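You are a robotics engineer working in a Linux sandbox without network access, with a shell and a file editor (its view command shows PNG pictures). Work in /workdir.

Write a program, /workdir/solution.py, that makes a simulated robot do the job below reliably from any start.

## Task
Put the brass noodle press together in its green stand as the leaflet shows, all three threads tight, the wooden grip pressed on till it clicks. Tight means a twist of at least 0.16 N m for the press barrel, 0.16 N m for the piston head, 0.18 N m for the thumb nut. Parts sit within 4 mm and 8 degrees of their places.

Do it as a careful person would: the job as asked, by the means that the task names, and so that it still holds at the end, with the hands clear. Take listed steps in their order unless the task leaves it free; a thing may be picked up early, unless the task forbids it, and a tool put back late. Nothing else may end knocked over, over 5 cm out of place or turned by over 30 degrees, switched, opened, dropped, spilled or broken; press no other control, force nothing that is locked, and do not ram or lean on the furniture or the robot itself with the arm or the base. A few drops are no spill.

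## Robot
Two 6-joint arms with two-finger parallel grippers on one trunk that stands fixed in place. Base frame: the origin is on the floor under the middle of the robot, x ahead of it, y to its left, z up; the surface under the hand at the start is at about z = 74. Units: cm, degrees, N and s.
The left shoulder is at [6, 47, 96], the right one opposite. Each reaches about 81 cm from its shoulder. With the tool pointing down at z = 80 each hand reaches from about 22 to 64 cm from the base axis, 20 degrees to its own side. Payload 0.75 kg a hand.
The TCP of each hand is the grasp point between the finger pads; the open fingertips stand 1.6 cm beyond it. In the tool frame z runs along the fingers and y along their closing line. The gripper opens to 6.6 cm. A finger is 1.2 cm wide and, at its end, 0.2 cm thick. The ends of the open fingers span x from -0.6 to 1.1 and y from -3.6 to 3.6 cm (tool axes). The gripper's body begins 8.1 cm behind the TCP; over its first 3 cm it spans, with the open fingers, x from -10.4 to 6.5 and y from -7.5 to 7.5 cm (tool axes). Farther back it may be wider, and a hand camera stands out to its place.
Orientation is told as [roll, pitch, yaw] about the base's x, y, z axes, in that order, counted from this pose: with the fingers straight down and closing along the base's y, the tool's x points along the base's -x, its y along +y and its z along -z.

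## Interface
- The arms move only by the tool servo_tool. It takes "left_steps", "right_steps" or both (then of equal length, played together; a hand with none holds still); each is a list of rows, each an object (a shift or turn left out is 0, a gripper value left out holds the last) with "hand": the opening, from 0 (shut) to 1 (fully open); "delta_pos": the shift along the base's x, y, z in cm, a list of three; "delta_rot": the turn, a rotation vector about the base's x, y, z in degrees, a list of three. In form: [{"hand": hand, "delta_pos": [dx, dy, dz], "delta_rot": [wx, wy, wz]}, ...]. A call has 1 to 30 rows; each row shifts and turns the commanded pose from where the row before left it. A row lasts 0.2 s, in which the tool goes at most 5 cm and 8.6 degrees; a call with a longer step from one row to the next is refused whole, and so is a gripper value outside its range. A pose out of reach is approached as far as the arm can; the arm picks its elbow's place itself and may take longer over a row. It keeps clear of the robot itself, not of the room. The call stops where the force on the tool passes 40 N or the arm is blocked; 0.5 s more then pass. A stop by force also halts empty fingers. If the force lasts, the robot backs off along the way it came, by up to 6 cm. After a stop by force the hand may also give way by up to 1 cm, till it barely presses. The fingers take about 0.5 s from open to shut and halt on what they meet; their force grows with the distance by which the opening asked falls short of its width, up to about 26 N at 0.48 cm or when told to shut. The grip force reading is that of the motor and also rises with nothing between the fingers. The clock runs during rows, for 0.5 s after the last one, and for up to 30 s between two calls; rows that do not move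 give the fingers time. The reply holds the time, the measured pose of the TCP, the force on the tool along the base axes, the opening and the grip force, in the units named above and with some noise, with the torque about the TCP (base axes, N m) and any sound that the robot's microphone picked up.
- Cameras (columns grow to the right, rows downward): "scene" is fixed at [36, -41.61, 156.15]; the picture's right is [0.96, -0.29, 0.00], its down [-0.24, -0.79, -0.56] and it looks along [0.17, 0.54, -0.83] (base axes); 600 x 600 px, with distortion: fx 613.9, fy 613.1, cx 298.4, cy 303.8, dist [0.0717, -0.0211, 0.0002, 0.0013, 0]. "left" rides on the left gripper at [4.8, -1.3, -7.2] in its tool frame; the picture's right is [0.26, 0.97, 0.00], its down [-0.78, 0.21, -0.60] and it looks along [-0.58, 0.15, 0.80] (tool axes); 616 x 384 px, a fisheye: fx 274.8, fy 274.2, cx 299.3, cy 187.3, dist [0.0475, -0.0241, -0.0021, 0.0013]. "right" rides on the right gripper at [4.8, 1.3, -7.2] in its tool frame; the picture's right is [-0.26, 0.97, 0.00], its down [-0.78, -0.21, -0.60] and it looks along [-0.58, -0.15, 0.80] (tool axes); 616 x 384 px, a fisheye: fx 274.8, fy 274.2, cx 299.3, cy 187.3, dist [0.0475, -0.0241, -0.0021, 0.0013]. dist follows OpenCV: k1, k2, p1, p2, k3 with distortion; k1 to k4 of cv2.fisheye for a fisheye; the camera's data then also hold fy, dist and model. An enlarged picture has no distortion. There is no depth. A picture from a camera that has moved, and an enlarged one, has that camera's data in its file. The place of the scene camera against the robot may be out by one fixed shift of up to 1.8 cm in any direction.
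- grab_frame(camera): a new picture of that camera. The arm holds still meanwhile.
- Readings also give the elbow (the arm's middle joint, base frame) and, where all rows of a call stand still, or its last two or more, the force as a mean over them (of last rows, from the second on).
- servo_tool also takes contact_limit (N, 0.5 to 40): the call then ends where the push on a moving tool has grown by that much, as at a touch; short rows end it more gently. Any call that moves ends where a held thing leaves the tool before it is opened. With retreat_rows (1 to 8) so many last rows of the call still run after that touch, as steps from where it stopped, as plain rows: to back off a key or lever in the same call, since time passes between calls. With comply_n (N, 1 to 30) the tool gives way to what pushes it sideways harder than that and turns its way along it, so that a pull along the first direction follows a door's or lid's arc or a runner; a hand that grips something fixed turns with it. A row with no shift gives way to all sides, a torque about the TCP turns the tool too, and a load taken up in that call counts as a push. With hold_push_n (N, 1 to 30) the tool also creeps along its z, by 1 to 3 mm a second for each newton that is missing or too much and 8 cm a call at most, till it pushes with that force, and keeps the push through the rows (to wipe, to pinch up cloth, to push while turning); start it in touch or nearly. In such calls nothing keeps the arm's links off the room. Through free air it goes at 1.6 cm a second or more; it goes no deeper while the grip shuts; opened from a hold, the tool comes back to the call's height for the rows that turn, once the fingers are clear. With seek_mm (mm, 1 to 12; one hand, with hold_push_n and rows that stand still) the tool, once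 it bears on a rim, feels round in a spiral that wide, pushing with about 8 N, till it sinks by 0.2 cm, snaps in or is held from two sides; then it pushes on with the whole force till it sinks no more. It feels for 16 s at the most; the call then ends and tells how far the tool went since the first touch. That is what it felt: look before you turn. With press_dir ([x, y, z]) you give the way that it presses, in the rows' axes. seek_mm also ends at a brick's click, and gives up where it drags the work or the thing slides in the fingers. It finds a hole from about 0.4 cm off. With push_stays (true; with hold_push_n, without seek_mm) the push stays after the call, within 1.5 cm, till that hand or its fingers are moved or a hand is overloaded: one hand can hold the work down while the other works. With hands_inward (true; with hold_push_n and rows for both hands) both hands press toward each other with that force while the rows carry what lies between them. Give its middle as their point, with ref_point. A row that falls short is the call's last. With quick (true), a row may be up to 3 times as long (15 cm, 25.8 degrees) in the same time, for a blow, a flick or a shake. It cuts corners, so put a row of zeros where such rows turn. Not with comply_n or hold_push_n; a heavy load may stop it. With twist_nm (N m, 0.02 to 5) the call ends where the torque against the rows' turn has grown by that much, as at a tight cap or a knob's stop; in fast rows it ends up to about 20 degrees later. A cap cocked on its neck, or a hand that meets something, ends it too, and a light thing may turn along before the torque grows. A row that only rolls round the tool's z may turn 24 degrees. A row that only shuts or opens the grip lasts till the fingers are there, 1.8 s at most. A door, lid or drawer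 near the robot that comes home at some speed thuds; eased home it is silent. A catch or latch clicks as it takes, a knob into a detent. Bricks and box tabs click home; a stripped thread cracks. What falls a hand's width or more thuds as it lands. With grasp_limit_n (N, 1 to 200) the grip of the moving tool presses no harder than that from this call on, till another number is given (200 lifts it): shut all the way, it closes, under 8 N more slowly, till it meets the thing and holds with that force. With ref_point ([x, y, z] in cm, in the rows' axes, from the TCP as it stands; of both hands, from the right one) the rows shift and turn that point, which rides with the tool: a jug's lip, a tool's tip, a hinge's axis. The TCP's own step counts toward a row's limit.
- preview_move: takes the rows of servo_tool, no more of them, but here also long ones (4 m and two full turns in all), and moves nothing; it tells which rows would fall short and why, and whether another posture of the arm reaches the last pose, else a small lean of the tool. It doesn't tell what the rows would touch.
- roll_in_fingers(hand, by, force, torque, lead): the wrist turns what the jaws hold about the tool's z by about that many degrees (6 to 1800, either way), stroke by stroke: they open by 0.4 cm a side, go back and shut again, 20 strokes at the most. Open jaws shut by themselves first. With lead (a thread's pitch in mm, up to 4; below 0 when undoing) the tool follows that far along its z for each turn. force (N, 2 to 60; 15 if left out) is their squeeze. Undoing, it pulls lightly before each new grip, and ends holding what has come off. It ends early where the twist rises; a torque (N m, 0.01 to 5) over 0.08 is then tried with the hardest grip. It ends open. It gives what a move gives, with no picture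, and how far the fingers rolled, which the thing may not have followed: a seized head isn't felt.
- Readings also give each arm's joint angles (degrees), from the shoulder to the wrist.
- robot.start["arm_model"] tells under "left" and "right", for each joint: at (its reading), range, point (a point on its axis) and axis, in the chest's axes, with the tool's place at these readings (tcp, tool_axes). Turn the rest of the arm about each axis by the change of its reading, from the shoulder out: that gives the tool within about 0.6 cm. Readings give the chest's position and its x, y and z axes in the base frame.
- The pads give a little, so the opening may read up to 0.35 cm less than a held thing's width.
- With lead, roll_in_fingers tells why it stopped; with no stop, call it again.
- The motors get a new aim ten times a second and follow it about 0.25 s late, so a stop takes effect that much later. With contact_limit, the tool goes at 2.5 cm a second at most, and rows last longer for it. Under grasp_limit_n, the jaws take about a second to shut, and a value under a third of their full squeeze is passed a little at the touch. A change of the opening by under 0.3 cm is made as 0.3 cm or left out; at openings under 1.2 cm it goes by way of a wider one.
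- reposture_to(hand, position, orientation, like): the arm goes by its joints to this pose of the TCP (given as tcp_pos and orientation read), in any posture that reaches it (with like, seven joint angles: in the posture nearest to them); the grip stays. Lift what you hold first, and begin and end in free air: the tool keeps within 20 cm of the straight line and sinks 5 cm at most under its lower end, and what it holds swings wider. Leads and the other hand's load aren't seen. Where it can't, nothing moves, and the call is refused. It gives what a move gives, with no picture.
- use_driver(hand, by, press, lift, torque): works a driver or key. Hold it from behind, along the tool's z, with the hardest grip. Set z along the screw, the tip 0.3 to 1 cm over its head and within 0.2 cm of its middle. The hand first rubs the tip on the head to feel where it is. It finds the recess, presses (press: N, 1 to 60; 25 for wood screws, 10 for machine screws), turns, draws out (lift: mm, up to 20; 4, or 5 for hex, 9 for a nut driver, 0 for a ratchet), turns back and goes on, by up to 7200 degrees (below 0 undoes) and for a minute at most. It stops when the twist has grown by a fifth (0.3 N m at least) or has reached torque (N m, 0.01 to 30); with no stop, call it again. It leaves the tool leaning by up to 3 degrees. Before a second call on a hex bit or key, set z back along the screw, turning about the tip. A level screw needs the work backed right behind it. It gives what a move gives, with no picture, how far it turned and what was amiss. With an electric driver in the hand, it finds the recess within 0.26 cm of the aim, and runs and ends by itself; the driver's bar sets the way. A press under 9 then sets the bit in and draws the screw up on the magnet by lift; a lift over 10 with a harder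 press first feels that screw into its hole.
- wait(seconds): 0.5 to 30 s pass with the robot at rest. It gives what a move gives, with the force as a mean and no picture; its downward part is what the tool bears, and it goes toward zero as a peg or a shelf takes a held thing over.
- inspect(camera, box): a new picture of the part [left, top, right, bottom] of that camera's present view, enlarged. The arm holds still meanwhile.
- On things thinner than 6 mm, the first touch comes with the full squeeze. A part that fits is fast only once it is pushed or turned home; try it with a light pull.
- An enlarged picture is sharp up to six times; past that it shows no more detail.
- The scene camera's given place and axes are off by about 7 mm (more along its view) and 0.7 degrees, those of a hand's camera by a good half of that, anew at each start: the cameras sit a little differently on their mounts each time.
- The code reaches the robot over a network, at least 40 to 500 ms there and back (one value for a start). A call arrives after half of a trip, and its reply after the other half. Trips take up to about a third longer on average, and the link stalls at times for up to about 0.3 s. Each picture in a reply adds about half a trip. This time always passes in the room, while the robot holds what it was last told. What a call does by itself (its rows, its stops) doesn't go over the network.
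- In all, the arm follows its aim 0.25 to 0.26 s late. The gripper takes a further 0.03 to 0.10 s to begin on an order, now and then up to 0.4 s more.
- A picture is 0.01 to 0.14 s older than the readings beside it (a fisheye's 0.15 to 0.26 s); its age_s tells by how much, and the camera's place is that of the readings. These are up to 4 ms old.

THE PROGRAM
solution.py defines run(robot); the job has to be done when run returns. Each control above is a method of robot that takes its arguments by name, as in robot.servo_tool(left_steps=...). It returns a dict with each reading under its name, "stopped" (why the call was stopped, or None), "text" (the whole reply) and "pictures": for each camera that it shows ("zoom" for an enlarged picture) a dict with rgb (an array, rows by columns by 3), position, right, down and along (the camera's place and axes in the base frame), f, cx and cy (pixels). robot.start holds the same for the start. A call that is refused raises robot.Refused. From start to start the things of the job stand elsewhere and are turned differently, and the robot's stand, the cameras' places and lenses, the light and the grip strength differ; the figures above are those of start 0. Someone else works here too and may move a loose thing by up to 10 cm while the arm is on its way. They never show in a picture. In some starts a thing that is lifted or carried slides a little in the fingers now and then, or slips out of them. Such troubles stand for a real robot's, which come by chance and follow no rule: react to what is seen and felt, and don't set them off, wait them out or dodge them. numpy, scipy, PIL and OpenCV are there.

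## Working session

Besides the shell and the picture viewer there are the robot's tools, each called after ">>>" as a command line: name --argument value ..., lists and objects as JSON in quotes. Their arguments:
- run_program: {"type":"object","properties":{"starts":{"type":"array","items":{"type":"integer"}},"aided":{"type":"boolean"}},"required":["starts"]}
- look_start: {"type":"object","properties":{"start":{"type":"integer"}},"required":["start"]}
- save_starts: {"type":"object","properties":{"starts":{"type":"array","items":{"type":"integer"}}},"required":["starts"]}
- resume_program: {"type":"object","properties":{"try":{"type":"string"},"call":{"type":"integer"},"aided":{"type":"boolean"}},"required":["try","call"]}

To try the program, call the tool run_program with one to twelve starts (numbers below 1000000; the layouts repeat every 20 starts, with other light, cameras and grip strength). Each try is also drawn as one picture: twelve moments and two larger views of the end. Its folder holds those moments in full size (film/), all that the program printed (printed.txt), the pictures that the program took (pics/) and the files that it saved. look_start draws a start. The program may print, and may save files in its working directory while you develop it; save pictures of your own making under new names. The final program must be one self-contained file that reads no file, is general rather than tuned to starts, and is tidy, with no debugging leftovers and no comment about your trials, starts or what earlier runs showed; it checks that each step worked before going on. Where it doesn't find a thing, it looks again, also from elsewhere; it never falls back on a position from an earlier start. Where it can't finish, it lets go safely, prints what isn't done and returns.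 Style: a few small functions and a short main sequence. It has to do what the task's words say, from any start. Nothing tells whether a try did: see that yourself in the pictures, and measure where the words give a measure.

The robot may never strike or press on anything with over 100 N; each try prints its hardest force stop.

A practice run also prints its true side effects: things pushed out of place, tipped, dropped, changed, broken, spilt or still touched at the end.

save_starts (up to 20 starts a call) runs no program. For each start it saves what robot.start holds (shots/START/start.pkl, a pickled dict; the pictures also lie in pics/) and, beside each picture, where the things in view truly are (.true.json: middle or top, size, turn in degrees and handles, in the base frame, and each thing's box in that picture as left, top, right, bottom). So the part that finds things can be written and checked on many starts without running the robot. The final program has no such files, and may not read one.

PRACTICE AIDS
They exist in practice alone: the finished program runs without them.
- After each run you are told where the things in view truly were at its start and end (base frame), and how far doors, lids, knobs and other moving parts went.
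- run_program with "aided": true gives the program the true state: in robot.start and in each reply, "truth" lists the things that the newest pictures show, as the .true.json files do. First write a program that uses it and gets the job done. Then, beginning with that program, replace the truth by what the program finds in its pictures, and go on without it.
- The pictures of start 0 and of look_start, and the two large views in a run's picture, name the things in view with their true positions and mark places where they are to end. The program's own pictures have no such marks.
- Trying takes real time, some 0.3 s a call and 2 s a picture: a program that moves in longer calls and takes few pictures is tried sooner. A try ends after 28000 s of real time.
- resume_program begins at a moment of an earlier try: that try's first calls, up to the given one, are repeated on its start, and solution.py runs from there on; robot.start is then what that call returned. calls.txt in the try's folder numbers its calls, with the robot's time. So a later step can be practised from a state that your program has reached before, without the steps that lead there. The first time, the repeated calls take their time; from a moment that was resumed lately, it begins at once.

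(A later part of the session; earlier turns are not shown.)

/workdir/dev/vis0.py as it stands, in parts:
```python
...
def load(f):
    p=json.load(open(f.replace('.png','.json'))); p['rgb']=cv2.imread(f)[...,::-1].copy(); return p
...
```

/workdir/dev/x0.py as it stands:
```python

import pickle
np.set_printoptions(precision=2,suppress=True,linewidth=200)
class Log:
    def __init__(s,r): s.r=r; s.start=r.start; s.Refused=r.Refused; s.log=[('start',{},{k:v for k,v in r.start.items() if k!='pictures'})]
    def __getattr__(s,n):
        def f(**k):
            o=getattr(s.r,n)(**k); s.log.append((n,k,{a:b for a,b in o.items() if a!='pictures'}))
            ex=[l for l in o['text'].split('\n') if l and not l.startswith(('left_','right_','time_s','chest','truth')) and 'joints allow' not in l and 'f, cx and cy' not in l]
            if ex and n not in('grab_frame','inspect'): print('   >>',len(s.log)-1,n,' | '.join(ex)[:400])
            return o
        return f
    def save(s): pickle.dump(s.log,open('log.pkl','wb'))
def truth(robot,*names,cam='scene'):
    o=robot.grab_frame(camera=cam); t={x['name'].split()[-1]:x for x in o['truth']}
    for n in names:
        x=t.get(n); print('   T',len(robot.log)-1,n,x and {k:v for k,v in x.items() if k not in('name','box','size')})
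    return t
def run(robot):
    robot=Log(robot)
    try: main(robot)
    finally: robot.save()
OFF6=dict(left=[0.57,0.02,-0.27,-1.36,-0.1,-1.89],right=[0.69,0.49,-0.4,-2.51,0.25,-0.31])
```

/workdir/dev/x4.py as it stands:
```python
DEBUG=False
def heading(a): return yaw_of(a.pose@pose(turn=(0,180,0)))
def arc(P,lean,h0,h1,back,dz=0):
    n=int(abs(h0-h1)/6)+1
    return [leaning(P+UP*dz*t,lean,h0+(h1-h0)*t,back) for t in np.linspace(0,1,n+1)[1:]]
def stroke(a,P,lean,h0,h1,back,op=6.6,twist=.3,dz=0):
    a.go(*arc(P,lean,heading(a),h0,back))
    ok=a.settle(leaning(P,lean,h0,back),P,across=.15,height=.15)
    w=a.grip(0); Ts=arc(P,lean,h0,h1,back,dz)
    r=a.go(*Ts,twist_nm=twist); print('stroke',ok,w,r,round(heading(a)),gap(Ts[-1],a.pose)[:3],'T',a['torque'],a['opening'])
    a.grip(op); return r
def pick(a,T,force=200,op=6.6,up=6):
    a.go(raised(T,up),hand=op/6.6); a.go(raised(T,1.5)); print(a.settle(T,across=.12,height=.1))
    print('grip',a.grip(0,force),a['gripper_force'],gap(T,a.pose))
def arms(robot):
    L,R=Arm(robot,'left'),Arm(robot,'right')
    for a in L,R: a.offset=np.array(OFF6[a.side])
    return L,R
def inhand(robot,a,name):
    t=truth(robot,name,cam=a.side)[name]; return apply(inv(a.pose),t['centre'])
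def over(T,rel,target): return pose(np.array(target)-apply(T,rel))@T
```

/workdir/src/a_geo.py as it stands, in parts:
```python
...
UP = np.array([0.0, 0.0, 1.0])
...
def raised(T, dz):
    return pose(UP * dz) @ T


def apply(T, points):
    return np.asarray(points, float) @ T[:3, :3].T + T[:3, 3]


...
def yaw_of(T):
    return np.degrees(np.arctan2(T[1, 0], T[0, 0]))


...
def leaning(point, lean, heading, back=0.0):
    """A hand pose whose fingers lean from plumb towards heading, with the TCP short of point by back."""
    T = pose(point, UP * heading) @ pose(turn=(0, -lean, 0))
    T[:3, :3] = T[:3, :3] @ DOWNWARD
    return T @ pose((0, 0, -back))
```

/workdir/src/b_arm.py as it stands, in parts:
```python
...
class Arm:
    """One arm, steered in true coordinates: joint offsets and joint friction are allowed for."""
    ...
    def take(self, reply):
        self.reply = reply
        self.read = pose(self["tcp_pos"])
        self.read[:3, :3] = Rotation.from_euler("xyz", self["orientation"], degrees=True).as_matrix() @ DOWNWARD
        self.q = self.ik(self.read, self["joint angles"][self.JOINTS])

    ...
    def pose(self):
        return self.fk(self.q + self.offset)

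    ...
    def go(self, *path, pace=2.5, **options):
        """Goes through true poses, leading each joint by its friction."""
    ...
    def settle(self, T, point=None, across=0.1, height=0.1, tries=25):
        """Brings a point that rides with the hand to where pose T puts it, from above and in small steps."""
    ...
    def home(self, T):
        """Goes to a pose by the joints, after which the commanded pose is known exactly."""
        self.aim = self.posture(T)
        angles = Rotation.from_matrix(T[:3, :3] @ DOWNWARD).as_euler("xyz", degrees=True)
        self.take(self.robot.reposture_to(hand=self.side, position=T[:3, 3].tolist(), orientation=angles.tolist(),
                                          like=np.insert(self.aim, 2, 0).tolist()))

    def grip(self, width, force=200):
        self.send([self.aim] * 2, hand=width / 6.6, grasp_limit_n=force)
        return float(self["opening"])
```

View /workdir/start0/pics/000_scene.png

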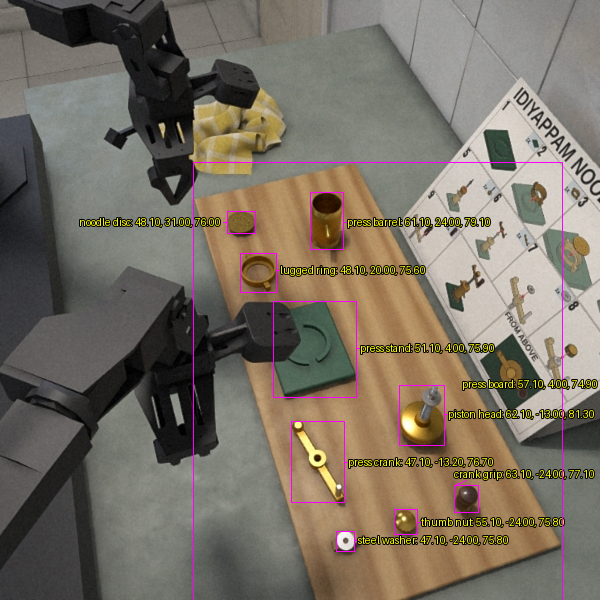

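```bash
cd /workdir; cat > dev/x5.py <<'EOF'
DEBUG=False
def main(robot):
    L,R=arms(robot)
    R.home(leaning((48,-15,102),43,30)); R.go(leaning((55.1,-24,88),43,60))
    T=leaning((55.1,-24,76.0),43,60,back=.9)
    pick(R,T,op=4.5); R.go(raised(T,23)); truth(robot,'nut',cam='right')
    P=np.array([51.0,4.0,95.2+1.1]); T=leaning(P,43,78,back=.9)
    R.go(raised(T,3)); R.go(raised(T,1.5)); t=truth(robot,'head','nut','washer','crank',cam='right')
    rel=apply(inv(R.pose),t['nut']['centre']); print(rel)
    C=np.array([*t['head']['centre'][:2],95.2+.9]); T=over(T,rel,C)
    global DEBUG
    DEBUG=True
    R.settle(raised(T,.5),C,across=.08,height=.2); truth(robot,'head','nut',cam='right')
    R.settle(raised(T,0),C,tries=4); truth(robot,'head','nut',cam='right')
    DEBUG=False
    R.grip(4.5); t=truth(robot,'head','nut',cam='right')
    print('CALL',len(robot.log)-1)
EOF
cat src/a_geo.py src/b_arm.py dev/x0.py dev/x4.py dev/x5.py > solution.py; tail -5 runs/021_start6/calls.txt
```

```text
562 712.5 s grab_frame
563 713.9 s servo_tool
564 714.1 s grab_frame
565 715.4 s servo_tool
566 715.6 s grab_frame
```

>>> resume_program --try "021_start6" --call 566 --aided true

```text
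start 6: the program ran to its end; ended at 743 s after 24 calls; force stops 0; side effects: none; picture: runs/022_start6/film.png
truly, at the start (base frame, cm): lugged ring middle [48.1, 20.0, 75.6], turned -80.0 degrees; noodle disc middle [48.1, 31.0, 76.0], turned -90.0 degrees; press crank middle [47.1, -13.2, 76.7], turned -78.0 degrees; steel washer middle [47.1, -24.0, 75.8], turned -90.0 degrees; press barrel middle [61.1, 24.0, 79.1], turned -105.0 degrees; piston head middle [62.1, -13.0, 81.3], turned -90.0 degrees; thumb nut middle [55.1, -24.0, 75.8], turned -90.0 degrees; crank grip middle [63.1, -24.0, 77.1], turned -90.0 degrees; press stand middle [51.1, 4.0, 75.9], turned -90.0 degrees; press board middle [57.1, 4.0, 74.9], turned -90.0 degrees
truly, at the end (base frame, cm): lugged ring middle [51.0, 4.0, 77.0], turned -91.0 degrees; press crank middle [51.0, 4.0, 94.7], turned -92.0 degrees; steel washer middle [51.1, 3.9, 94.5], turned -40.0 degrees; press barrel middle [51.0, 4.0, 81.0], turned -178.0 degrees; piston head middle [51.0, 4.0, 89.2], turned -70.0 degrees; thumb nut middle [51.0, 4.0, 96.1], turned -71.0 degrees; crank grip middle [63.1, -24.0, 77.1], turned -90.0 degrees; press stand middle [51.1, 4.0, 75.9], turned -90.0 degrees; press board middle [57.1, 4.0, 74.9], turned -90.0 degrees; noodle press leaflet middle [84.6, 5.4, 87.3], turned -90.0 degrees; yellow napkin middle [52.6, 56.5, 75.6], its own corners [[56.7, 60.0, 74.1], [61.0, 49.7, 75.0], [53.3, 43.6, 74.1], [39.4, 67.2, 74.1]], 34% lying open
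True
grip 2.45 27.4 [ 0.05  0.08 -0.06  0.05 -0.43 -0.61]
   T 12 nut {'centre': [54.7, -24.0, 98.2], 'yaw': -89.0, 'tilt': 1, 'foot_top_z': [97.2, 99.1]}
   T 15 head {'centre': [51.0, 4.0, 89.2], 'yaw': -70.0, 'tilt': 0, 'foot_top_z': [82.7, 95.6]}
   T 15 nut {'centre': [51.1, 3.9, 97.4], 'yaw': -71.0, 'tilt': 1, 'foot_top_z': [96.4, 98.3]}
   T 15 washer {'centre': [51.0, 3.9, 94.5], 'yaw': -40.0, 'tilt': 0, 'foot_top_z': [94.3, 94.6]}
   T 15 crank {'centre': [51.0, 3.9, 94.7], 'yaw': -92.0, 'tilt': 0, 'foot_top_z': [92.8, 96.5]}
[0.17 0.   0.98]
      settle [-0.1   0.1  -0.8   0.33 -0.31  0.27] [20.6 17.5  1.3]
      settle [-0.06  0.03 -0.43  0.37 -0.08  0.63] [19.8 16.9  1.9]
      settle [-0.   -0.04 -0.07  0.4   0.06  0.53] [20.2 16.4  1.7]
   T 18 head {'centre': [51.0, 4.0, 89.2], 'yaw': -70.0, 'tilt': 0, 'foot_top_z': [82.7, 95.6]}
   T 18 nut {'centre': [51.0, 4.1, 96.6], 'yaw': -71.0, 'tilt': 1, 'foot_top_z': [95.7, 97.5]}
      settle [-0.   -0.04 -0.57  0.4   0.06  0.53] [20.2 16.4  1.7]
      settle [ 0.   -0.06 -0.33  0.34  0.22  0.44] [20.7 16.6  2.9]
      settle [-0.01 -0.03 -0.27  0.18  0.41  0.45] [18.8 16.2  2.7]
      settle [-0.03  0.04 -0.07  0.18  0.41  0.53] [19.4 16.5  2.3]
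   T 22 head {'centre': [51.0, 4.0, 89.2], 'yaw': -70.0, 'tilt': 0, 'foot_top_z': [82.7, 95.6]}
   T 22 nut {'centre': [51.0, 4.0, 96.1], 'yaw': -71.0, 'tilt': 0, 'foot_top_z': [95.2, 97.0]}
   T 24 head {'centre': [51.0, 4.0, 89.2], 'yaw': -70.0, 'tilt': 0, 'foot_top_z': [82.7, 95.6]}
   T 24 nut {'centre': [51.0, 4.0, 96.1], 'yaw': -71.0, 'tilt': 0, 'foot_top_z': [95.2, 97.0]}
CALL 24
```

```bash
cd /workdir; cat > dev/x5.py <<'EOF'
DEBUG=False
def main(robot):
    L,R=arms(robot)
    R.aim=R.q+R.sag+np.array([0,.8,.3,0,0,0])
    R.go(R.pose@pose((0,0,-3))); R.home(leaning((50,2,101),43,78,back=.9))
    P=np.array([51.0,4.0,95.2+1.1]); R.go(leaning(P+UP,43,78,back=.9)); tot=0
    for i in range(20):
        P[2]=96.3-.2*tot/360
        r=stroke(R,P,43,83,14,.9,op=4,twist=.2,dz=-.05); tot+=69
        t=truth(robot,'nut',cam='right')
        if not r: break
    print('CALL',len(robot.log)-1)
EOF
cat src/a_geo.py src/b_arm.py dev/x0.py dev/x4.py dev/x5.py > solution.py; tail -2 runs/022_start6/calls.txt
```

```text
589 742.5 s servo_tool
590 742.7 s grab_frame
```

>>> resume_program --try "022_start6" --call 590 --aided true

```text
start 6: the program ran to its end; ended at 1044 s after 196 calls; force stops 0; side effects: none; picture: runs/023_start6/film.png
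truly, at the start (base frame, cm): lugged ring middle [48.1, 20.0, 75.6], turned -80.0 degrees; noodle disc middle [48.1, 31.0, 76.0], turned -90.0 degrees; press crank middle [47.1, -13.2, 76.7], turned -78.0 degrees; steel washer middle [47.1, -24.0, 75.8], turned -90.0 degrees; press barrel middle [61.1, 24.0, 79.1], turned -105.0 degrees; piston head middle [62.1, -13.0, 81.3], turned -90.0 degrees; thumb nut middle [55.1, -24.0, 75.8], turned -90.0 degrees; crank grip middle [63.1, -24.0, 77.1], turned -90.0 degrees; press stand middle [51.1, 4.0, 75.9], turned -90.0 degrees; press board middle [57.1, 4.0, 74.9], turned -90.0 degrees
truly, at the end (base frame, cm): lugged ring middle [51.1, 4.0, 77.0], turned -92.0 degrees; press crank middle [51.0, 4.1, 94.7], turned -94.0 degrees; steel washer middle [51.0, 4.1, 94.5], turned -42.0 degrees; press barrel middle [51.1, 4.0, 81.0], turned -178.0 degrees; piston head middle [51.1, 4.0, 89.2], turned -71.0 degrees; thumb nut middle [51.1, 4.0, 95.7], turned -19.0 degrees; crank grip middle [63.1, -24.0, 77.1], turned -90.0 degrees; press stand middle [51.1, 4.0, 75.9], turned -90.0 degrees; press board middle [57.1, 4.0, 74.9], turned -90.0 degrees; noodle press leaflet middle [84.6, 5.4, 87.3], turned -90.0 degrees; yellow napkin middle [52.6, 56.5, 75.6], its own corners [[56.7, 60.0, 74.1], [61.0, 49.7, 75.0], [53.3, 43.6, 74.1], [39.4, 67.2, 74.1]], 34% lying open
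rue 2.45 True 13 [ 0.25 -0.06  0.15] T [ 0.11 -0.03  0.13] 2.45
   T 85 nut {'centre': [51.0, 4.0, 96.0], 'yaw': -125.0, 'tilt': 0, 'foot_top_z': [95.1, 96.9]}
stroke True 2.47 True 13 [ 0.2  -0.07  0.12] T [ 0.12 -0.04  0.17] 2.45
   T 90 nut {'centre': [51.0, 4.0, 96.0], 'yaw': 164.0, 'tilt': 0, 'foot_top_z': [95.1, 96.9]}
stroke True 2.47 True 14 [ 0.16 -0.05  0.2 ] T [ 0.02 -0.06  0.15] 2.45
   T 99 nut {'centre': [51.1, 4.0, 96.0], 'yaw': 93.0, 'tilt': 0, 'foot_top_z': [95.1, 96.9]}
stroke True 2.47 True 13 [0.31 0.02 0.23] T [ 0.06 -0.03  0.21] 2.47
   T 105 nut {'centre': [51.1, 4.1, 95.9], 'yaw': 21.0, 'tilt': 0, 'foot_top_z': [95.0, 96.8]}
stroke True 2.49 True 14 [ 0.16 -0.09  0.  ] T [ 0.12 -0.01  0.14] 2.49
   T 112 nut {'centre': [51.1, 4.0, 95.9], 'yaw': -49.0, 'tilt': 0, 'foot_top_z': [95.0, 96.8]}
stroke True 2.49 True 13 [ 0.07 -0.1   0.33] T [ 0.06 -0.05  0.17] 2.51
   T 121 nut {'centre': [51.1, 4.0, 95.9], 'yaw': -119.0, 'tilt': 0, 'foot_top_z': [95.0, 96.8]}
stroke True 2.51 True 13 [ 0.11 -0.08 -0.04] T [-0.03  0.08  0.17] 2.51
   T 126 nut {'centre': [51.1, 4.1, 95.9], 'yaw': 171.0, 'tilt': 0, 'foot_top_z': [95.0, 96.8]}
stroke True 2.51 True 13 [ 0.08 -0.07  0.46] T [0.12 0.   0.11] 2.51
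   T 136 nut {'centre': [51.1, 4.1, 95.9], 'yaw': 102.0, 'tilt': 0, 'foot_top_z': [95.0, 96.8]}
stroke True 2.51 True 13 [ 0.05 -0.1   0.33] T [-0.08 -0.1   0.23] 2.51
   T 149 nut {'centre': [51.1, 4.1, 95.9], 'yaw': 32.0, 'tilt': 0, 'foot_top_z': [95.0, 96.8]}
stroke True 2.51 True 13 [ 0.19 -0.06  0.45] T [0.03 0.02 0.1 ] 2.51
   T 156 nut {'centre': [51.1, 4.1, 95.8], 'yaw': -36.0, 'tilt': 0, 'foot_top_z': [94.9, 96.7]}
stroke True 2.49 True 13 [ 0.08 -0.07  0.16] T [0.19 0.06 0.18] 2.49
   T 164 nut {'centre': [51.1, 4.1, 95.8], 'yaw': -105.0, 'tilt': 0, 'foot_top_z': [94.9, 96.7]}
stroke True 2.45 True 13 [ 0.13 -0.08  0.21] T [ 0.07 -0.02  0.18] 2.43
   T 179 nut {'centre': [51.1, 4.1, 95.8], 'yaw': -172.0, 'tilt': 0, 'foot_top_z': [94.9, 96.7]}
stroke True 2.41 True 14 [ 0.24 -0.04  0.18] T [-0.13  0.03  0.2 ] 2.41
   T 184 nut {'centre': [51.1, 4.1, 95.8], 'yaw': 120.0, 'tilt': 0, 'foot_top_z': [94.9, 96.7]}
stroke True 2.41 True 14 [ 0.19 -0.04  0.15] T [0.04 0.14 0.17] 2.41
   T 189 nut {'centre': [51.0, 4.1, 95.8], 'yaw': 51.0, 'tilt': 0, 'foot_top_z': [94.9, 96.7]}
stroke True 2.41 True 14 [ 0.02 -0.13  0.07] T [0.01 0.06 0.16] 2.41
   T 196 nut {'centre': [51.1, 4.0, 95.7], 'yaw': -19.0, 'tilt': 0, 'foot_top_z': [94.8, 96.6]}
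CALL 196
```

```bash
cd /workdir; cat > dev/x5.py <<'EOF'
DEBUG=False
def main(robot):
    L,R=arms(robot)
    R.aim=R.q+R.sag
    R.go(R.pose@pose((0,0,-3))); R.home(leaning((50,2,101),43,40,back=.9))
    P=np.array([51.0,4.0,95.9]); R.go(leaning(P+UP,43,40,back=.9)); tot=0
    for i in range(20):
        P[2]=95.85-.1*tot/360
        r=stroke(R,P,43,83,14,.9,op=4,twist=.2,dz=-.02); tot+=69
        t=truth(robot,'nut',cam='right')
        if not r: break
    print('CALL',len(robot.log)-1)
EOF
cat src/a_geo.py src/b_arm.py dev/x0.py dev/x4.py dev/x5.py > solution.py; tail -2 runs/023_start6/calls.txt
```

```text
785 1043.1 s servo_tool
786 1043.4 s grab_frame
```

>>> resume_program --try "023_start6" --call 786 --aided true

```text
start 6: the program ran to its end; ended at 1249 s after 144 calls; force stops 0; side effects: none; picture: runs/024_start6/film.png
truly, at the start (base frame, cm): lugged ring middle [48.1, 20.0, 75.6], turned -80.0 degrees; noodle disc middle [48.1, 31.0, 76.0], turned -90.0 degrees; press crank middle [47.1, -13.2, 76.7], turned -78.0 degrees; steel washer middle [47.1, -24.0, 75.8], turned -90.0 degrees; press barrel middle [61.1, 24.0, 79.1], turned -105.0 degrees; piston head middle [62.1, -13.0, 81.3], turned -90.0 degrees; thumb nut middle [55.1, -24.0, 75.8], turned -90.0 degrees; crank grip middle [63.1, -24.0, 77.1], turned -90.0 degrees; press stand middle [51.1, 4.0, 75.9], turned -90.0 degrees; press board middle [57.1, 4.0, 74.9], turned -90.0 degrees
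truly, at the end (base frame, cm): lugged ring middle [51.1, 4.0, 77.0], turned -93.0 degrees; press crank middle [51.1, 4.0, 94.7], turned -81.0 degrees; steel washer middle [51.0, 4.0, 94.5], turned -29.0 degrees; press barrel middle [51.1, 4.0, 81.0], turned -179.0 degrees; piston head middle [51.1, 4.0, 89.2], turned -72.0 degrees; thumb nut middle [51.1, 4.0, 95.5], turned -155.0 degrees; crank grip middle [63.1, -24.0, 77.1], turned -90.0 degrees; press stand middle [51.1, 4.0, 75.9], turned -90.0 degrees; press board middle [57.1, 4.0, 74.9], turned -90.0 degrees; noodle press leaflet middle [84.6, 5.4, 87.3], turned -90.0 degrees; yellow napkin middle [52.6, 56.5, 75.6], its own corners [[56.7, 60.0, 74.1], [61.0, 49.7, 75.0], [53.3, 43.6, 74.1], [39.4, 67.2, 74.1]], 34% lying open
stroke True 2.43 True 13 [ 0.21 -0.06  0.51] T [0.05 0.08 0.17] 2.41
   T 11 nut {'centre': [51.0, 4.1, 95.7], 'yaw': -92.0, 'tilt': 0, 'foot_top_z': [94.8, 96.6]}
stroke True 2.43 True 14 [ 0.2  -0.   -0.04] T [0.2  0.01 0.1 ] 2.43
   T 16 nut {'centre': [51.1, 4.1, 95.7], 'yaw': -162.0, 'tilt': 0, 'foot_top_z': [94.8, 96.6]}
stroke True 2.45 True 14 [ 0.08 -0.05  0.07] T [0.26 0.02 0.15] 2.43
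   T 21 nut {'centre': [51.1, 4.1, 95.7], 'yaw': 125.0, 'tilt': 0, 'foot_top_z': [94.8, 96.6]}
stroke True 2.45 True 13 [ 0.11 -0.09  0.29] T [0.06 0.   0.17] 2.43
   T 30 nut {'centre': [51.0, 4.1, 95.7], 'yaw': 53.0, 'tilt': 0, 'foot_top_z': [94.8, 96.6]}
stroke True 2.45 True 14 [-0.05 -0.11  0.17] T [ 0.21 -0.07  0.18] 2.43
   T 55 nut {'centre': [51.0, 4.0, 95.6], 'yaw': -19.0, 'tilt': 0, 'foot_top_z': [94.7, 96.5]}
stroke True 2.43 True 14 [ 0.22 -0.04  0.19] T [ 0.18 -0.02  0.15] 2.43
   T 63 nut {'centre': [51.0, 4.0, 95.6], 'yaw': -90.0, 'tilt': 0, 'foot_top_z': [94.7, 96.5]}
stroke True 2.45 True 14 [-0.23 -0.08 -0.02] T [0.11 0.1  0.13] 2.43
   T 77 nut {'centre': [51.0, 4.0, 95.6], 'yaw': -162.0, 'tilt': 0, 'foot_top_z': [94.7, 96.5]}
stroke True 2.45 True 14 [ 0.06 -0.12 -0.15] T [ 0.11 -0.01  0.15] 2.43
   T 100 nut {'centre': [51.0, 4.0, 95.6], 'yaw': 128.0, 'tilt': 0, 'foot_top_z': [94.7, 96.5]}
stroke True 2.47 True 14 [ 0.11 -0.16  0.18] T [ 0.13 -0.07  0.15] 2.45
   T 108 nut {'centre': [51.1, 4.0, 95.6], 'yaw': 56.0, 'tilt': 0, 'foot_top_z': [94.7, 96.5]}
stroke True 2.47 True 13 [ 0.12 -0.12  0.15] T [0.11 0.04 0.18] 2.45
   T 126 nut {'centre': [51.1, 4.0, 95.5], 'yaw': -15.0, 'tilt': 0, 'foot_top_z': [94.6, 96.4]}
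stroke True 2.47 True 13 [ 0.29 -0.07  0.13] T [ 0.14 -0.04  0.2 ] 2.45
   T 137 nut {'centre': [51.1, 4.0, 95.5], 'yaw': -87.0, 'tilt': 0, 'foot_top_z': [94.6, 96.4]}
   >> 142 servo_tool stopped in row 12 (right hand): the torque grew by the amount asked; the commanded pose is now the measured one
stroke True 2.49 False 15 [ 0.33 -0.04  0.1 ] T [-0.15  0.1  -0.24] 2.49
   T 144 nut {'centre': [51.1, 4.0, 95.5], 'yaw': -155.0, 'tilt': 0, 'foot_top_z': [94.6, 96.4]}
CALL 144
```

```bash
cd /workdir; cat > /tmp/a.py <<'EOF'
import pickle,sys,numpy as np
np.set_printoptions(precision=2,suppress=True,linewidth=200)
for run in sys.argv[1:]:
    log=pickle.load(open(f'runs/{run}/log.pkl','rb'))
    for i,(n,k,o) in enumerate(log):
        if n=='grab_frame':
            t={x['name'].split()[-1]:x for x in o['truth']}
            print(i,[(n,t[n]['yaw'],t[n]['centre']) for n in('crank','washer','head') if n in t])
EOF
python3 /tmp/a.py 023_start6 024_start6; ls runs/024_start6/pics | tail -5
```

```text
15 [('crank', -92.0, [51.0, 4.0, 94.7]), ('washer', -40.0, [51.0, 4.0, 94.5]), ('head', -70.0, [51.0, 4.0, 89.2])]
20 [('crank', -93.0, [51.0, 4.0, 94.7]), ('washer', -40.0, [51.1, 4.0, 94.5]), ('head', -70.0, [51.0, 4.0, 89.2])]
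27 [('crank', -93.0, [51.0, 4.0, 94.7]), ('washer', -40.0, [51.1, 4.0, 94.5]), ('head', -70.0, [51.0, 4.0, 89.2])]
49 [('crank', -93.0, [51.0, 4.0, 94.7]), ('washer', -41.0, [51.0, 4.0, 94.5]), ('head', -70.0, [51.0, 4.0, 89.2])]
62 [('crank', -93.0, [51.0, 4.0, 94.7]), ('washer', -41.0, [51.0, 4.1, 94.5]), ('head', -70.0, [51.0, 4.0, 89.2])]
85 [('crank', -93.0, [51.0, 4.0, 94.7]), ('washer', -41.0, [51.1, 4.1, 94.5]), ('head', -70.0, [51.0, 4.0, 89.2])]
90 [('crank', -93.0, [51.0, 4.0, 94.7]), ('washer', -41.0, [51.1, 4.0, 94.5]), ('head', -70.0, [51.0, 4.0, 89.2])]
99 [('crank', -94.0, [51.1, 4.0, 94.7]), ('washer', -41.0, [51.1, 4.1, 94.5]), ('head', -71.0, [51.1, 4.0, 89.2])]
105 [('crank', -94.0, [51.0, 4.1, 94.7]), ('washer', -41.0, [51.0, 4.1, 94.5]), ('head', -71.0, [51.1, 4.1, 89.2])]
112 [('crank', -94.0, [51.1, 4.0, 94.7]), ('washer', -42.0, [51.0, 4.0, 94.5]), ('head', -71.0, [51.1, 4.0, 89.2])]
121 [('crank', -94.0, [51.1, 4.0, 94.7]), ('washer', -42.0, [51.0, 4.1, 94.5]), ('head', -71.0, [51.1, 4.0, 89.2])]
126 [('crank', -94.0, [51.0, 4.1, 94.7]), ('washer', -42.0, [51.0, 4.1, 94.5]), ('head', -71.0, [51.1, 4.1, 89.2])]
136 [('crank', -94.0, [51.0, 4.1, 94.7]), ('washer', -42.0, [51.0, 4.1, 94.5]), ('head', -71.0, [51.1, 4.1, 89.2])]
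149 [('crank', -94.0, [51.1, 4.1, 94.7]), ('washer', -42.0, [51.0, 4.1, 94.5]), ('head', -71.0, [51.1, 4.1, 89.2])]
156 [('crank', -94.0, [51.0, 4.1, 94.7]), ('washer', -42.0, [51.0, 4.1, 94.5]), ('head', -71.0, [51.1, 4.1, 89.2])]
164 [('crank', -94.0, [51.1, 4.1, 94.7]), ('washer', -42.0, [51.1, 4.1, 94.5]), ('head', -71.0, [51.1, 4.1, 89.2])]
179 [('crank', -94.0, [51.0, 4.1, 94.7]), ('washer', -42.0, [51.0, 4.1, 94.5]), ('head', -71.0, [51.1, 4.1, 89.2])]
184 [('crank', -94.0, [51.0, 4.1, 94.7]), ('washer', -42.0, [51.0, 4.1, 94.5]), ('head', -71.0, [51.1, 4.1, 89.2])]
189 [('crank', -94.0, [51.0, 4.1, 94.7]), ('washer', -42.0, [51.0, 4.1, 94.5]), ('head', -71.0, [51.0, 4.1, 89.2])]
196 [('crank', -94.0, [51.0, 4.1, 94.7]), ('washer', -42.0, [51.0, 4.1, 94.5]), ('head', -71.0, [51.1, 4.0, 89.2])]
11 [('crank', -94.0, [51.0, 4.1, 94.7]), ('washer', -41.0, [51.0, 4.1, 94.5]), ('head', -71.0, [51.0, 4.1, 89.2])]
16 [('crank', -94.0, [51.1, 4.1, 94.7]), ('washer', -41.0, [51.1, 4.1, 94.5]), ('head', -71.0, [51.1, 4.1, 89.2])]
21 [('crank', -94.0, [51.0, 4.1, 94.7]), ('washer', -41.0, [51.1, 4.1, 94.5]), ('head', -71.0, [51.1, 4.1, 89.2])]
30 [('crank', -94.0, [51.0, 4.1, 94.7]), ('washer', -41.0, [51.0, 4.1, 94.5]), ('head', -71.0, [51.0, 4.1, 89.2])]
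55 [('crank', -94.0, [51.0, 4.1, 94.7]), ('washer', -42.0, [51.0, 4.1, 94.5]), ('head', -71.0, [51.0, 4.0, 89.2])]
63 [('crank', -94.0, [51.1, 4.0, 94.7]), ('washer', -42.0, [51.0, 4.1, 94.5]), ('head', -71.0, [51.0, 4.0, 89.2])]
77 [('crank', -81.0, [51.0, 4.0, 94.7]), ('washer', -28.0, [51.0, 4.0, 94.5]), ('head', -71.0, [51.0, 4.0, 89.2])]
100 [('crank', -81.0, [51.1, 4.0, 94.7]), ('washer', -28.0, [51.0, 4.0, 94.5]), ('head', -71.0, [51.0, 4.0, 89.2])]
108 [('crank', -81.0, [51.1, 4.0, 94.7]), ('washer', -28.0, [51.0, 4.0, 94.5]), ('head', -71.0, [51.1, 4.0, 89.2])]
126 [('crank', -81.0, [51.0, 4.0, 94.7]), ('washer', -29.0, [51.0, 4.0, 94.5]), ('head', -71.0, [51.1, 4.0, 89.2])]
137 [('crank', -81.0, [51.0, 4.0, 94.7]), ('washer', -29.0, [51.0, 4.0, 94.5]), ('head', -71.0, [51.1, 4.0, 89.2])]
144 [('crank', -81.0, [51.1, 4.0, 94.7]), ('washer', -29.0, [51.0, 4.0, 94.5]), ('head', -72.0, [51.1, 4.0, 89.2])]
969_right.png
987_right.json
987_right.png
998_right.json
998_right.png
```

View /workdir/runs/024_start6/film.png

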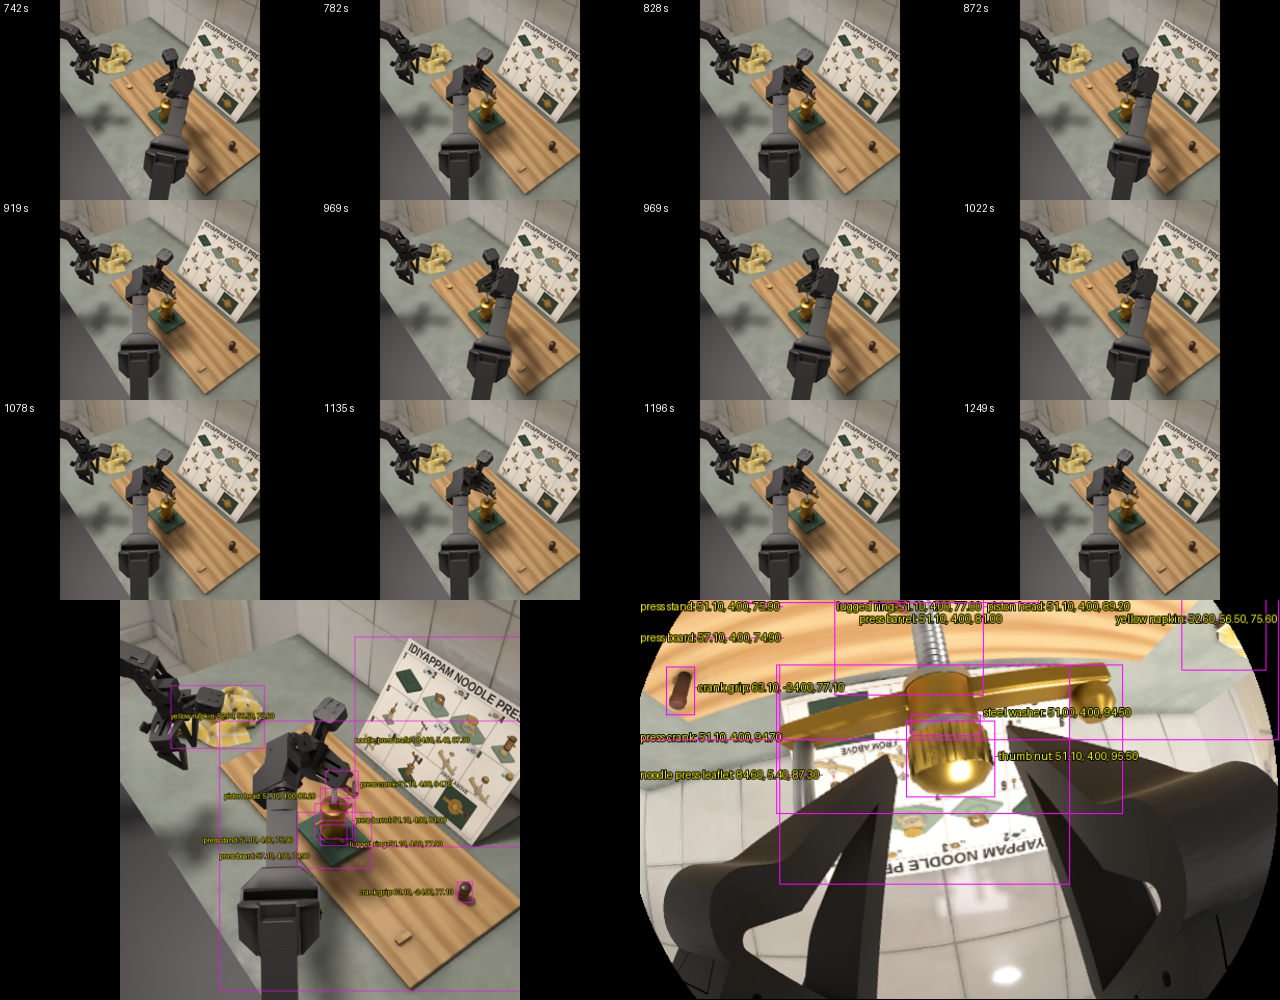

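```bash
cd /workdir; cat > /tmp/a.py <<'EOF'
import pickle,sys,numpy as np,types
exec(open('src/a_geo.py').read()+open('src/b_arm.py').read())
np.set_printoptions(precision=2,suppress=True,linewidth=200)
log=pickle.load(open(f'runs/{sys.argv[1]}/log.pkl','rb'))
a=Arm(types.SimpleNamespace(start=log[0][2]),'right'); a.offset=np.array([0.69,0.49,-0.4,-2.51,0.25,-0.31])
for i,(n,k,o) in list(enumerate(log))[int(sys.argv[2]):int(sys.argv[3])]:
    if n=='servo_tool':
        a.take(o); r=k['right_steps']; print(i,len(r),np.sum([x['delta_pos'] for x in r],0),np.sum([x['delta_rot'] for x in r],0),'->',apply(a.pose,(0,0,.9)),round(yaw_of(a.pose@pose(turn=(0,180,0))),1),a.q,a['force'])
EOF
python3 /tmp/a.py 024_start6 55 101
```

```text
56 12 [ 1.04 -0.58  0.58] [ 0.66 -4.91 67.83] -> [50.89  3.95 95.15] 82.5 [ 39.98  49.61  40.43  33.81  59.72 -50.22] [-17.6 -13.5  -2.4]
57 1 [0.07 0.01 1.01] [ 0.73 -0.28  0.5 ] -> [50.8   4.16 96.31] 83.6 [ 39.88  49.83  38.19  34.45  61.39 -50.51] [-18.  -14.8  -3.9]
58 1 [ 0.2  -0.16 -0.33] [ 0. -0. -0.] -> [50.98  4.14 96.13] 83.4 [ 39.71  50.3   37.7   34.66  61.48 -50.58] [-0.9 -0.3  1.6]
59 1 [ 0.02 -0.14 -0.3 ] [ 0. -0. -0.] -> [51.12  4.07 95.88] 83.7 [ 39.55  50.32  38.22  35.01  60.94 -51.36] [6.1 6.  2.6]
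60 2 [0. 0. 0.] [ 0. -0.  0.] -> [51.07  4.08 95.87] 83.8 [ 39.55  50.36  38.17  35.13  61.09 -51.48] [-4.2 -2.7  1.9]
61 13 [-1.04  0.75 -1.45] [ -1.7    5.25 -68.62] -> [51.22  3.97 95.92] 13.8 [ 55.71  49.58  39.39 -28.95  59.91  50.95] [ -8.3 -16.3   0.1]
62 2 [0. 0. 0.] [-0. -0.  0.] -> [51.02  3.83 95.13] 14.1 [ 55.86  50.17  39.35 -28.97  60.72  51.05] [-10.6 -15.6  -1.9]
64 12 [ 0.84 -0.53  0.67] [ 0.9  -4.56 68.16] -> [50.83  3.93 94.89] 82.7 [ 39.99  49.69  40.68  33.83  59.67 -50.51] [-17.1 -13.3  -2.5]
65 1 [0.12 0.03 1.24] [ 0.95 -0.08  0.1 ] -> [50.86  4.14 96.13] 83.1 [ 39.88  49.89  38.38  34.34  61.12 -50.22] [-18.6 -14.4  -4. ]
66 1 [ 0.14 -0.14 -0.26] [ 0. -0. -0.] -> [51.14  3.92 96.09] 82.6 [ 39.49  50.11  38.09  34.65  61.36 -50.26] [-13.4 -11.1  -2.5]
67 1 [-0.14  0.08 -0.27] [ 0. -0. -0.] -> [51.22  3.98 95.99] 82.6 [ 39.51  50.01  38.61  34.84  60.6  -50.5 ] [6.1 5.4 3.7]
68 1 [-0.22  0.02 -0.12] [ 0. -0. -0.] -> [51.18  3.87 95.06] 81.9 [ 39.52  50.16  39.85  34.86  59.91 -50.66] [13.3 11.5  2.9]
69 1 [-0.15  0.13  1.91] [ 0.4  -1.37  0.52] -> [51.09  3.9  96.06] 83.2 [ 39.51  49.94  38.46  34.7   61.22 -50.8 ] [ 1.5  0.4 -2.4]
70 1 [-0.09  0.1  -0.26] [ 0. -0. -0.] -> [51.23  4.04 96.13] 83.3 [ 39.57  50.    38.41  34.72  60.59 -50.86] [17.1 14.3  2.2]
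71 1 [-0.23 -0.04 -0.21] [ 0. -0. -0.] -> [51.01  3.97 95.5 ] 83.1 [ 39.7   49.54  40.3   34.84  59.66 -51.31] [20.7 16.8  0.8]
72 1 [-0.01  0.03  0.15] [ 0. -0. -0.] -> [50.99  3.96 95.49] 83.1 [ 39.7   49.46  40.47  34.86  59.58 -51.37] [17.4 14.9  0.3]
73 1 [0.01 0.04 0.15] [ 0. -0. -0.] -> [50.9   3.96 95.6 ] 83.2 [ 39.73  49.43  40.27  34.8   59.96 -51.26] [-2.3 -3.1 -5.1]
74 2 [0. 0. 0.] [-0. -0. -0.] -> [50.88  3.9  95.65] 83.3 [ 39.69  49.45  40.08  34.77  60.29 -51.33] [-4.6 -3.2 -0.5]
75 12 [-0.58  0.53 -2.15] [ -1.05   6.25 -68.71] -> [50.77  3.92 95.69] 13.9 [ 56.08  49.06  40.62 -29.22  59.98  51.61] [-11.8 -19.6   0.3]
76 2 [0. 0. 0.] [-0.  0. -0.] -> [50.55  4.14 95.85] 14.1 [ 56.41  49.13  40.29 -29.47  60.23  51.71] [-10.9 -18.2  -3.4]
78 12 [ 1.17 -0.59  0.77] [ 0.03 -5.65 68.54] -> [50.86  4.08 95.91] 83.4 [ 39.99  49.31  39.85  34.12  60.01 -50.68] [-17.5 -12.9  -2.8]
79 1 [ 0.14 -0.08 -0.14] [ 0. -0. -0.] -> [50.87  4.27 95.77] 83.8 [ 40.    50.31  38.21  34.25  60.92 -50.71] [-18.4 -14.4  -2.5]
80 1 [ 0.13 -0.27 -0.  ] [ 0. -0. -0.] -> [51.19  4.01 95.81] 83.9 [ 39.61  50.24  38.36  34.47  60.77 -51.21] [-1.   0.2  1.6]
81 1 [-0.19 -0.01 -0.03] [ 0. -0. -0.] -> [51.15  3.98 95.51] 83.9 [ 39.58  50.34  38.7   34.68  60.64 -51.55] [11.1  9.5  4.3]
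82 1 [-0.15  0.02  0.15] [-0.  0.  0.] -> [51.03  3.86 94.84] 83.3 [ 39.59  50.21  40.    34.75  60.11 -51.71] [18.  14.9  2.3]
83 1 [-0.1   0.15  1.38] [ 0.5  -0.38 -0.36] -> [51.04  3.73 95.17] 82.5 [ 39.58  49.97  39.71  34.23  60.61 -50.6 ] [-1.1 -1.3 -5.9]
84 1 [-0.14  0.25  0.98] [ 0.86 -0.4   0.12] -> [51.07  4.02 96.43] 82.8 [ 39.75  49.7   38.23  34.09  61.09 -49.82] [11.   8.6 -2.6]
85 1 [-0.07 -0.02 -0.57] [ 0. -0. -0.] -> [51.01  4.07 96.37] 82.8 [ 39.86  48.82  40.25  34.51  59.4  -50.46] [20.4 17.5  1.3]
86 1 [-0.01 -0.07 -0.52] [ 0. -0. -0.] -> [50.85  3.94 95.85] 83.1 [ 39.84  48.14  42.52  35.09  58.15 -51.69] [19.6 16.5  1.4]
87 1 [ 0.15  0.06 -0.1 ] [ 0. -0. -0.] -> [50.83  4.   96.02] 83.1 [ 39.89  48.1   42.31  35.04  58.23 -51.58] [-8.8 -7.  -4.3]
88 1 [ 0.17 -0.   -0.21] [ 0. -0. -0.] -> [50.92  4.1  96.5 ] 83.6 [ 39.88  48.18  41.43  35.02  58.54 -51.55] [-14.  -12.1  -3.3]
89 1 [ 0.08 -0.1  -0.63] [-0.8   0.78  0.15] -> [50.84  4.23 96.22] 84.0 [ 39.9   49.42  39.39  34.9   60.18 -51.41] [-10.8  -8.4  -1.6]
90 1 [ 0.16 -0.23 -0.25] [ 0. -0. -0.] -> [50.91  4.16 96.22] 83.9 [ 39.82  49.38  39.45  34.9   60.15 -51.41] [-7.6 -5.8  1.8]
91 1 [ 0.09 -0.16 -0.36] [ 0. -0. -0.] -> [51.13  3.91 95.67] 83.8 [ 39.49  49.39  40.5   35.38  59.44 -52.27] [8.7 7.2 3.9]
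92 1 [-0.13  0.09  0.04] [ 0. -0.  0.] -> [51.13  3.9  95.63] 83.7 [ 39.47  49.39  40.58  35.44  59.41 -52.28] [8.  5.7 1.7]
93 1 [-0.13  0.1   0.07] [ 0. -0.  0.] -> [51.12  3.86 95.38] 83.5 [ 39.44  49.41  40.96  35.55  59.19 -52.42] [11.4  9.8  3.4]
94 1 [-0.09  0.24  0.33] [-0.62  0.44 -0.11] -> [51.1   3.9  96.03] 83.1 [ 39.6   49.61  39.15  34.51  60.58 -50.76] [-17.5 -15.3  -4.1]
95 1 [-0.1   0.1  -0.25] [ 0. -0. -0.] -> [51.01  4.06 95.94] 83.0 [ 39.74  50.06  38.43  34.43  60.97 -50.4 ] [-11.7 -10.9  -0.2]
96 1 [-0.01 -0.06 -0.18] [ 0. -0. -0.] -> [51.11  4.1  95.63] 82.7 [ 39.76  50.21  38.73  34.42  60.41 -50.4 ] [9.9 6.8 2.8]
97 2 [0. 0. 0.] [0. 0. 0.] -> [51.06  4.09 95.49] 83.1 [ 39.78  50.04  39.33  34.55  60.06 -50.87] [7.2 5.3 3.7]
98 12 [-0.73  0.46 -1.25] [ -1.08   4.86 -68.38] -> [51.06  3.89 95.54] 14.2 [ 55.82  49.33  40.48 -29.22  59.55  51.24] [ -8.9 -17.7  -0.1]
99 2 [0. 0. 0.] [-0.  0. -0.] -> [50.76  3.98 95.22] 14.3 [ 56.24  49.83  40.02 -29.63  60.41  51.71] [-14.2 -20.3  -4.4]
```

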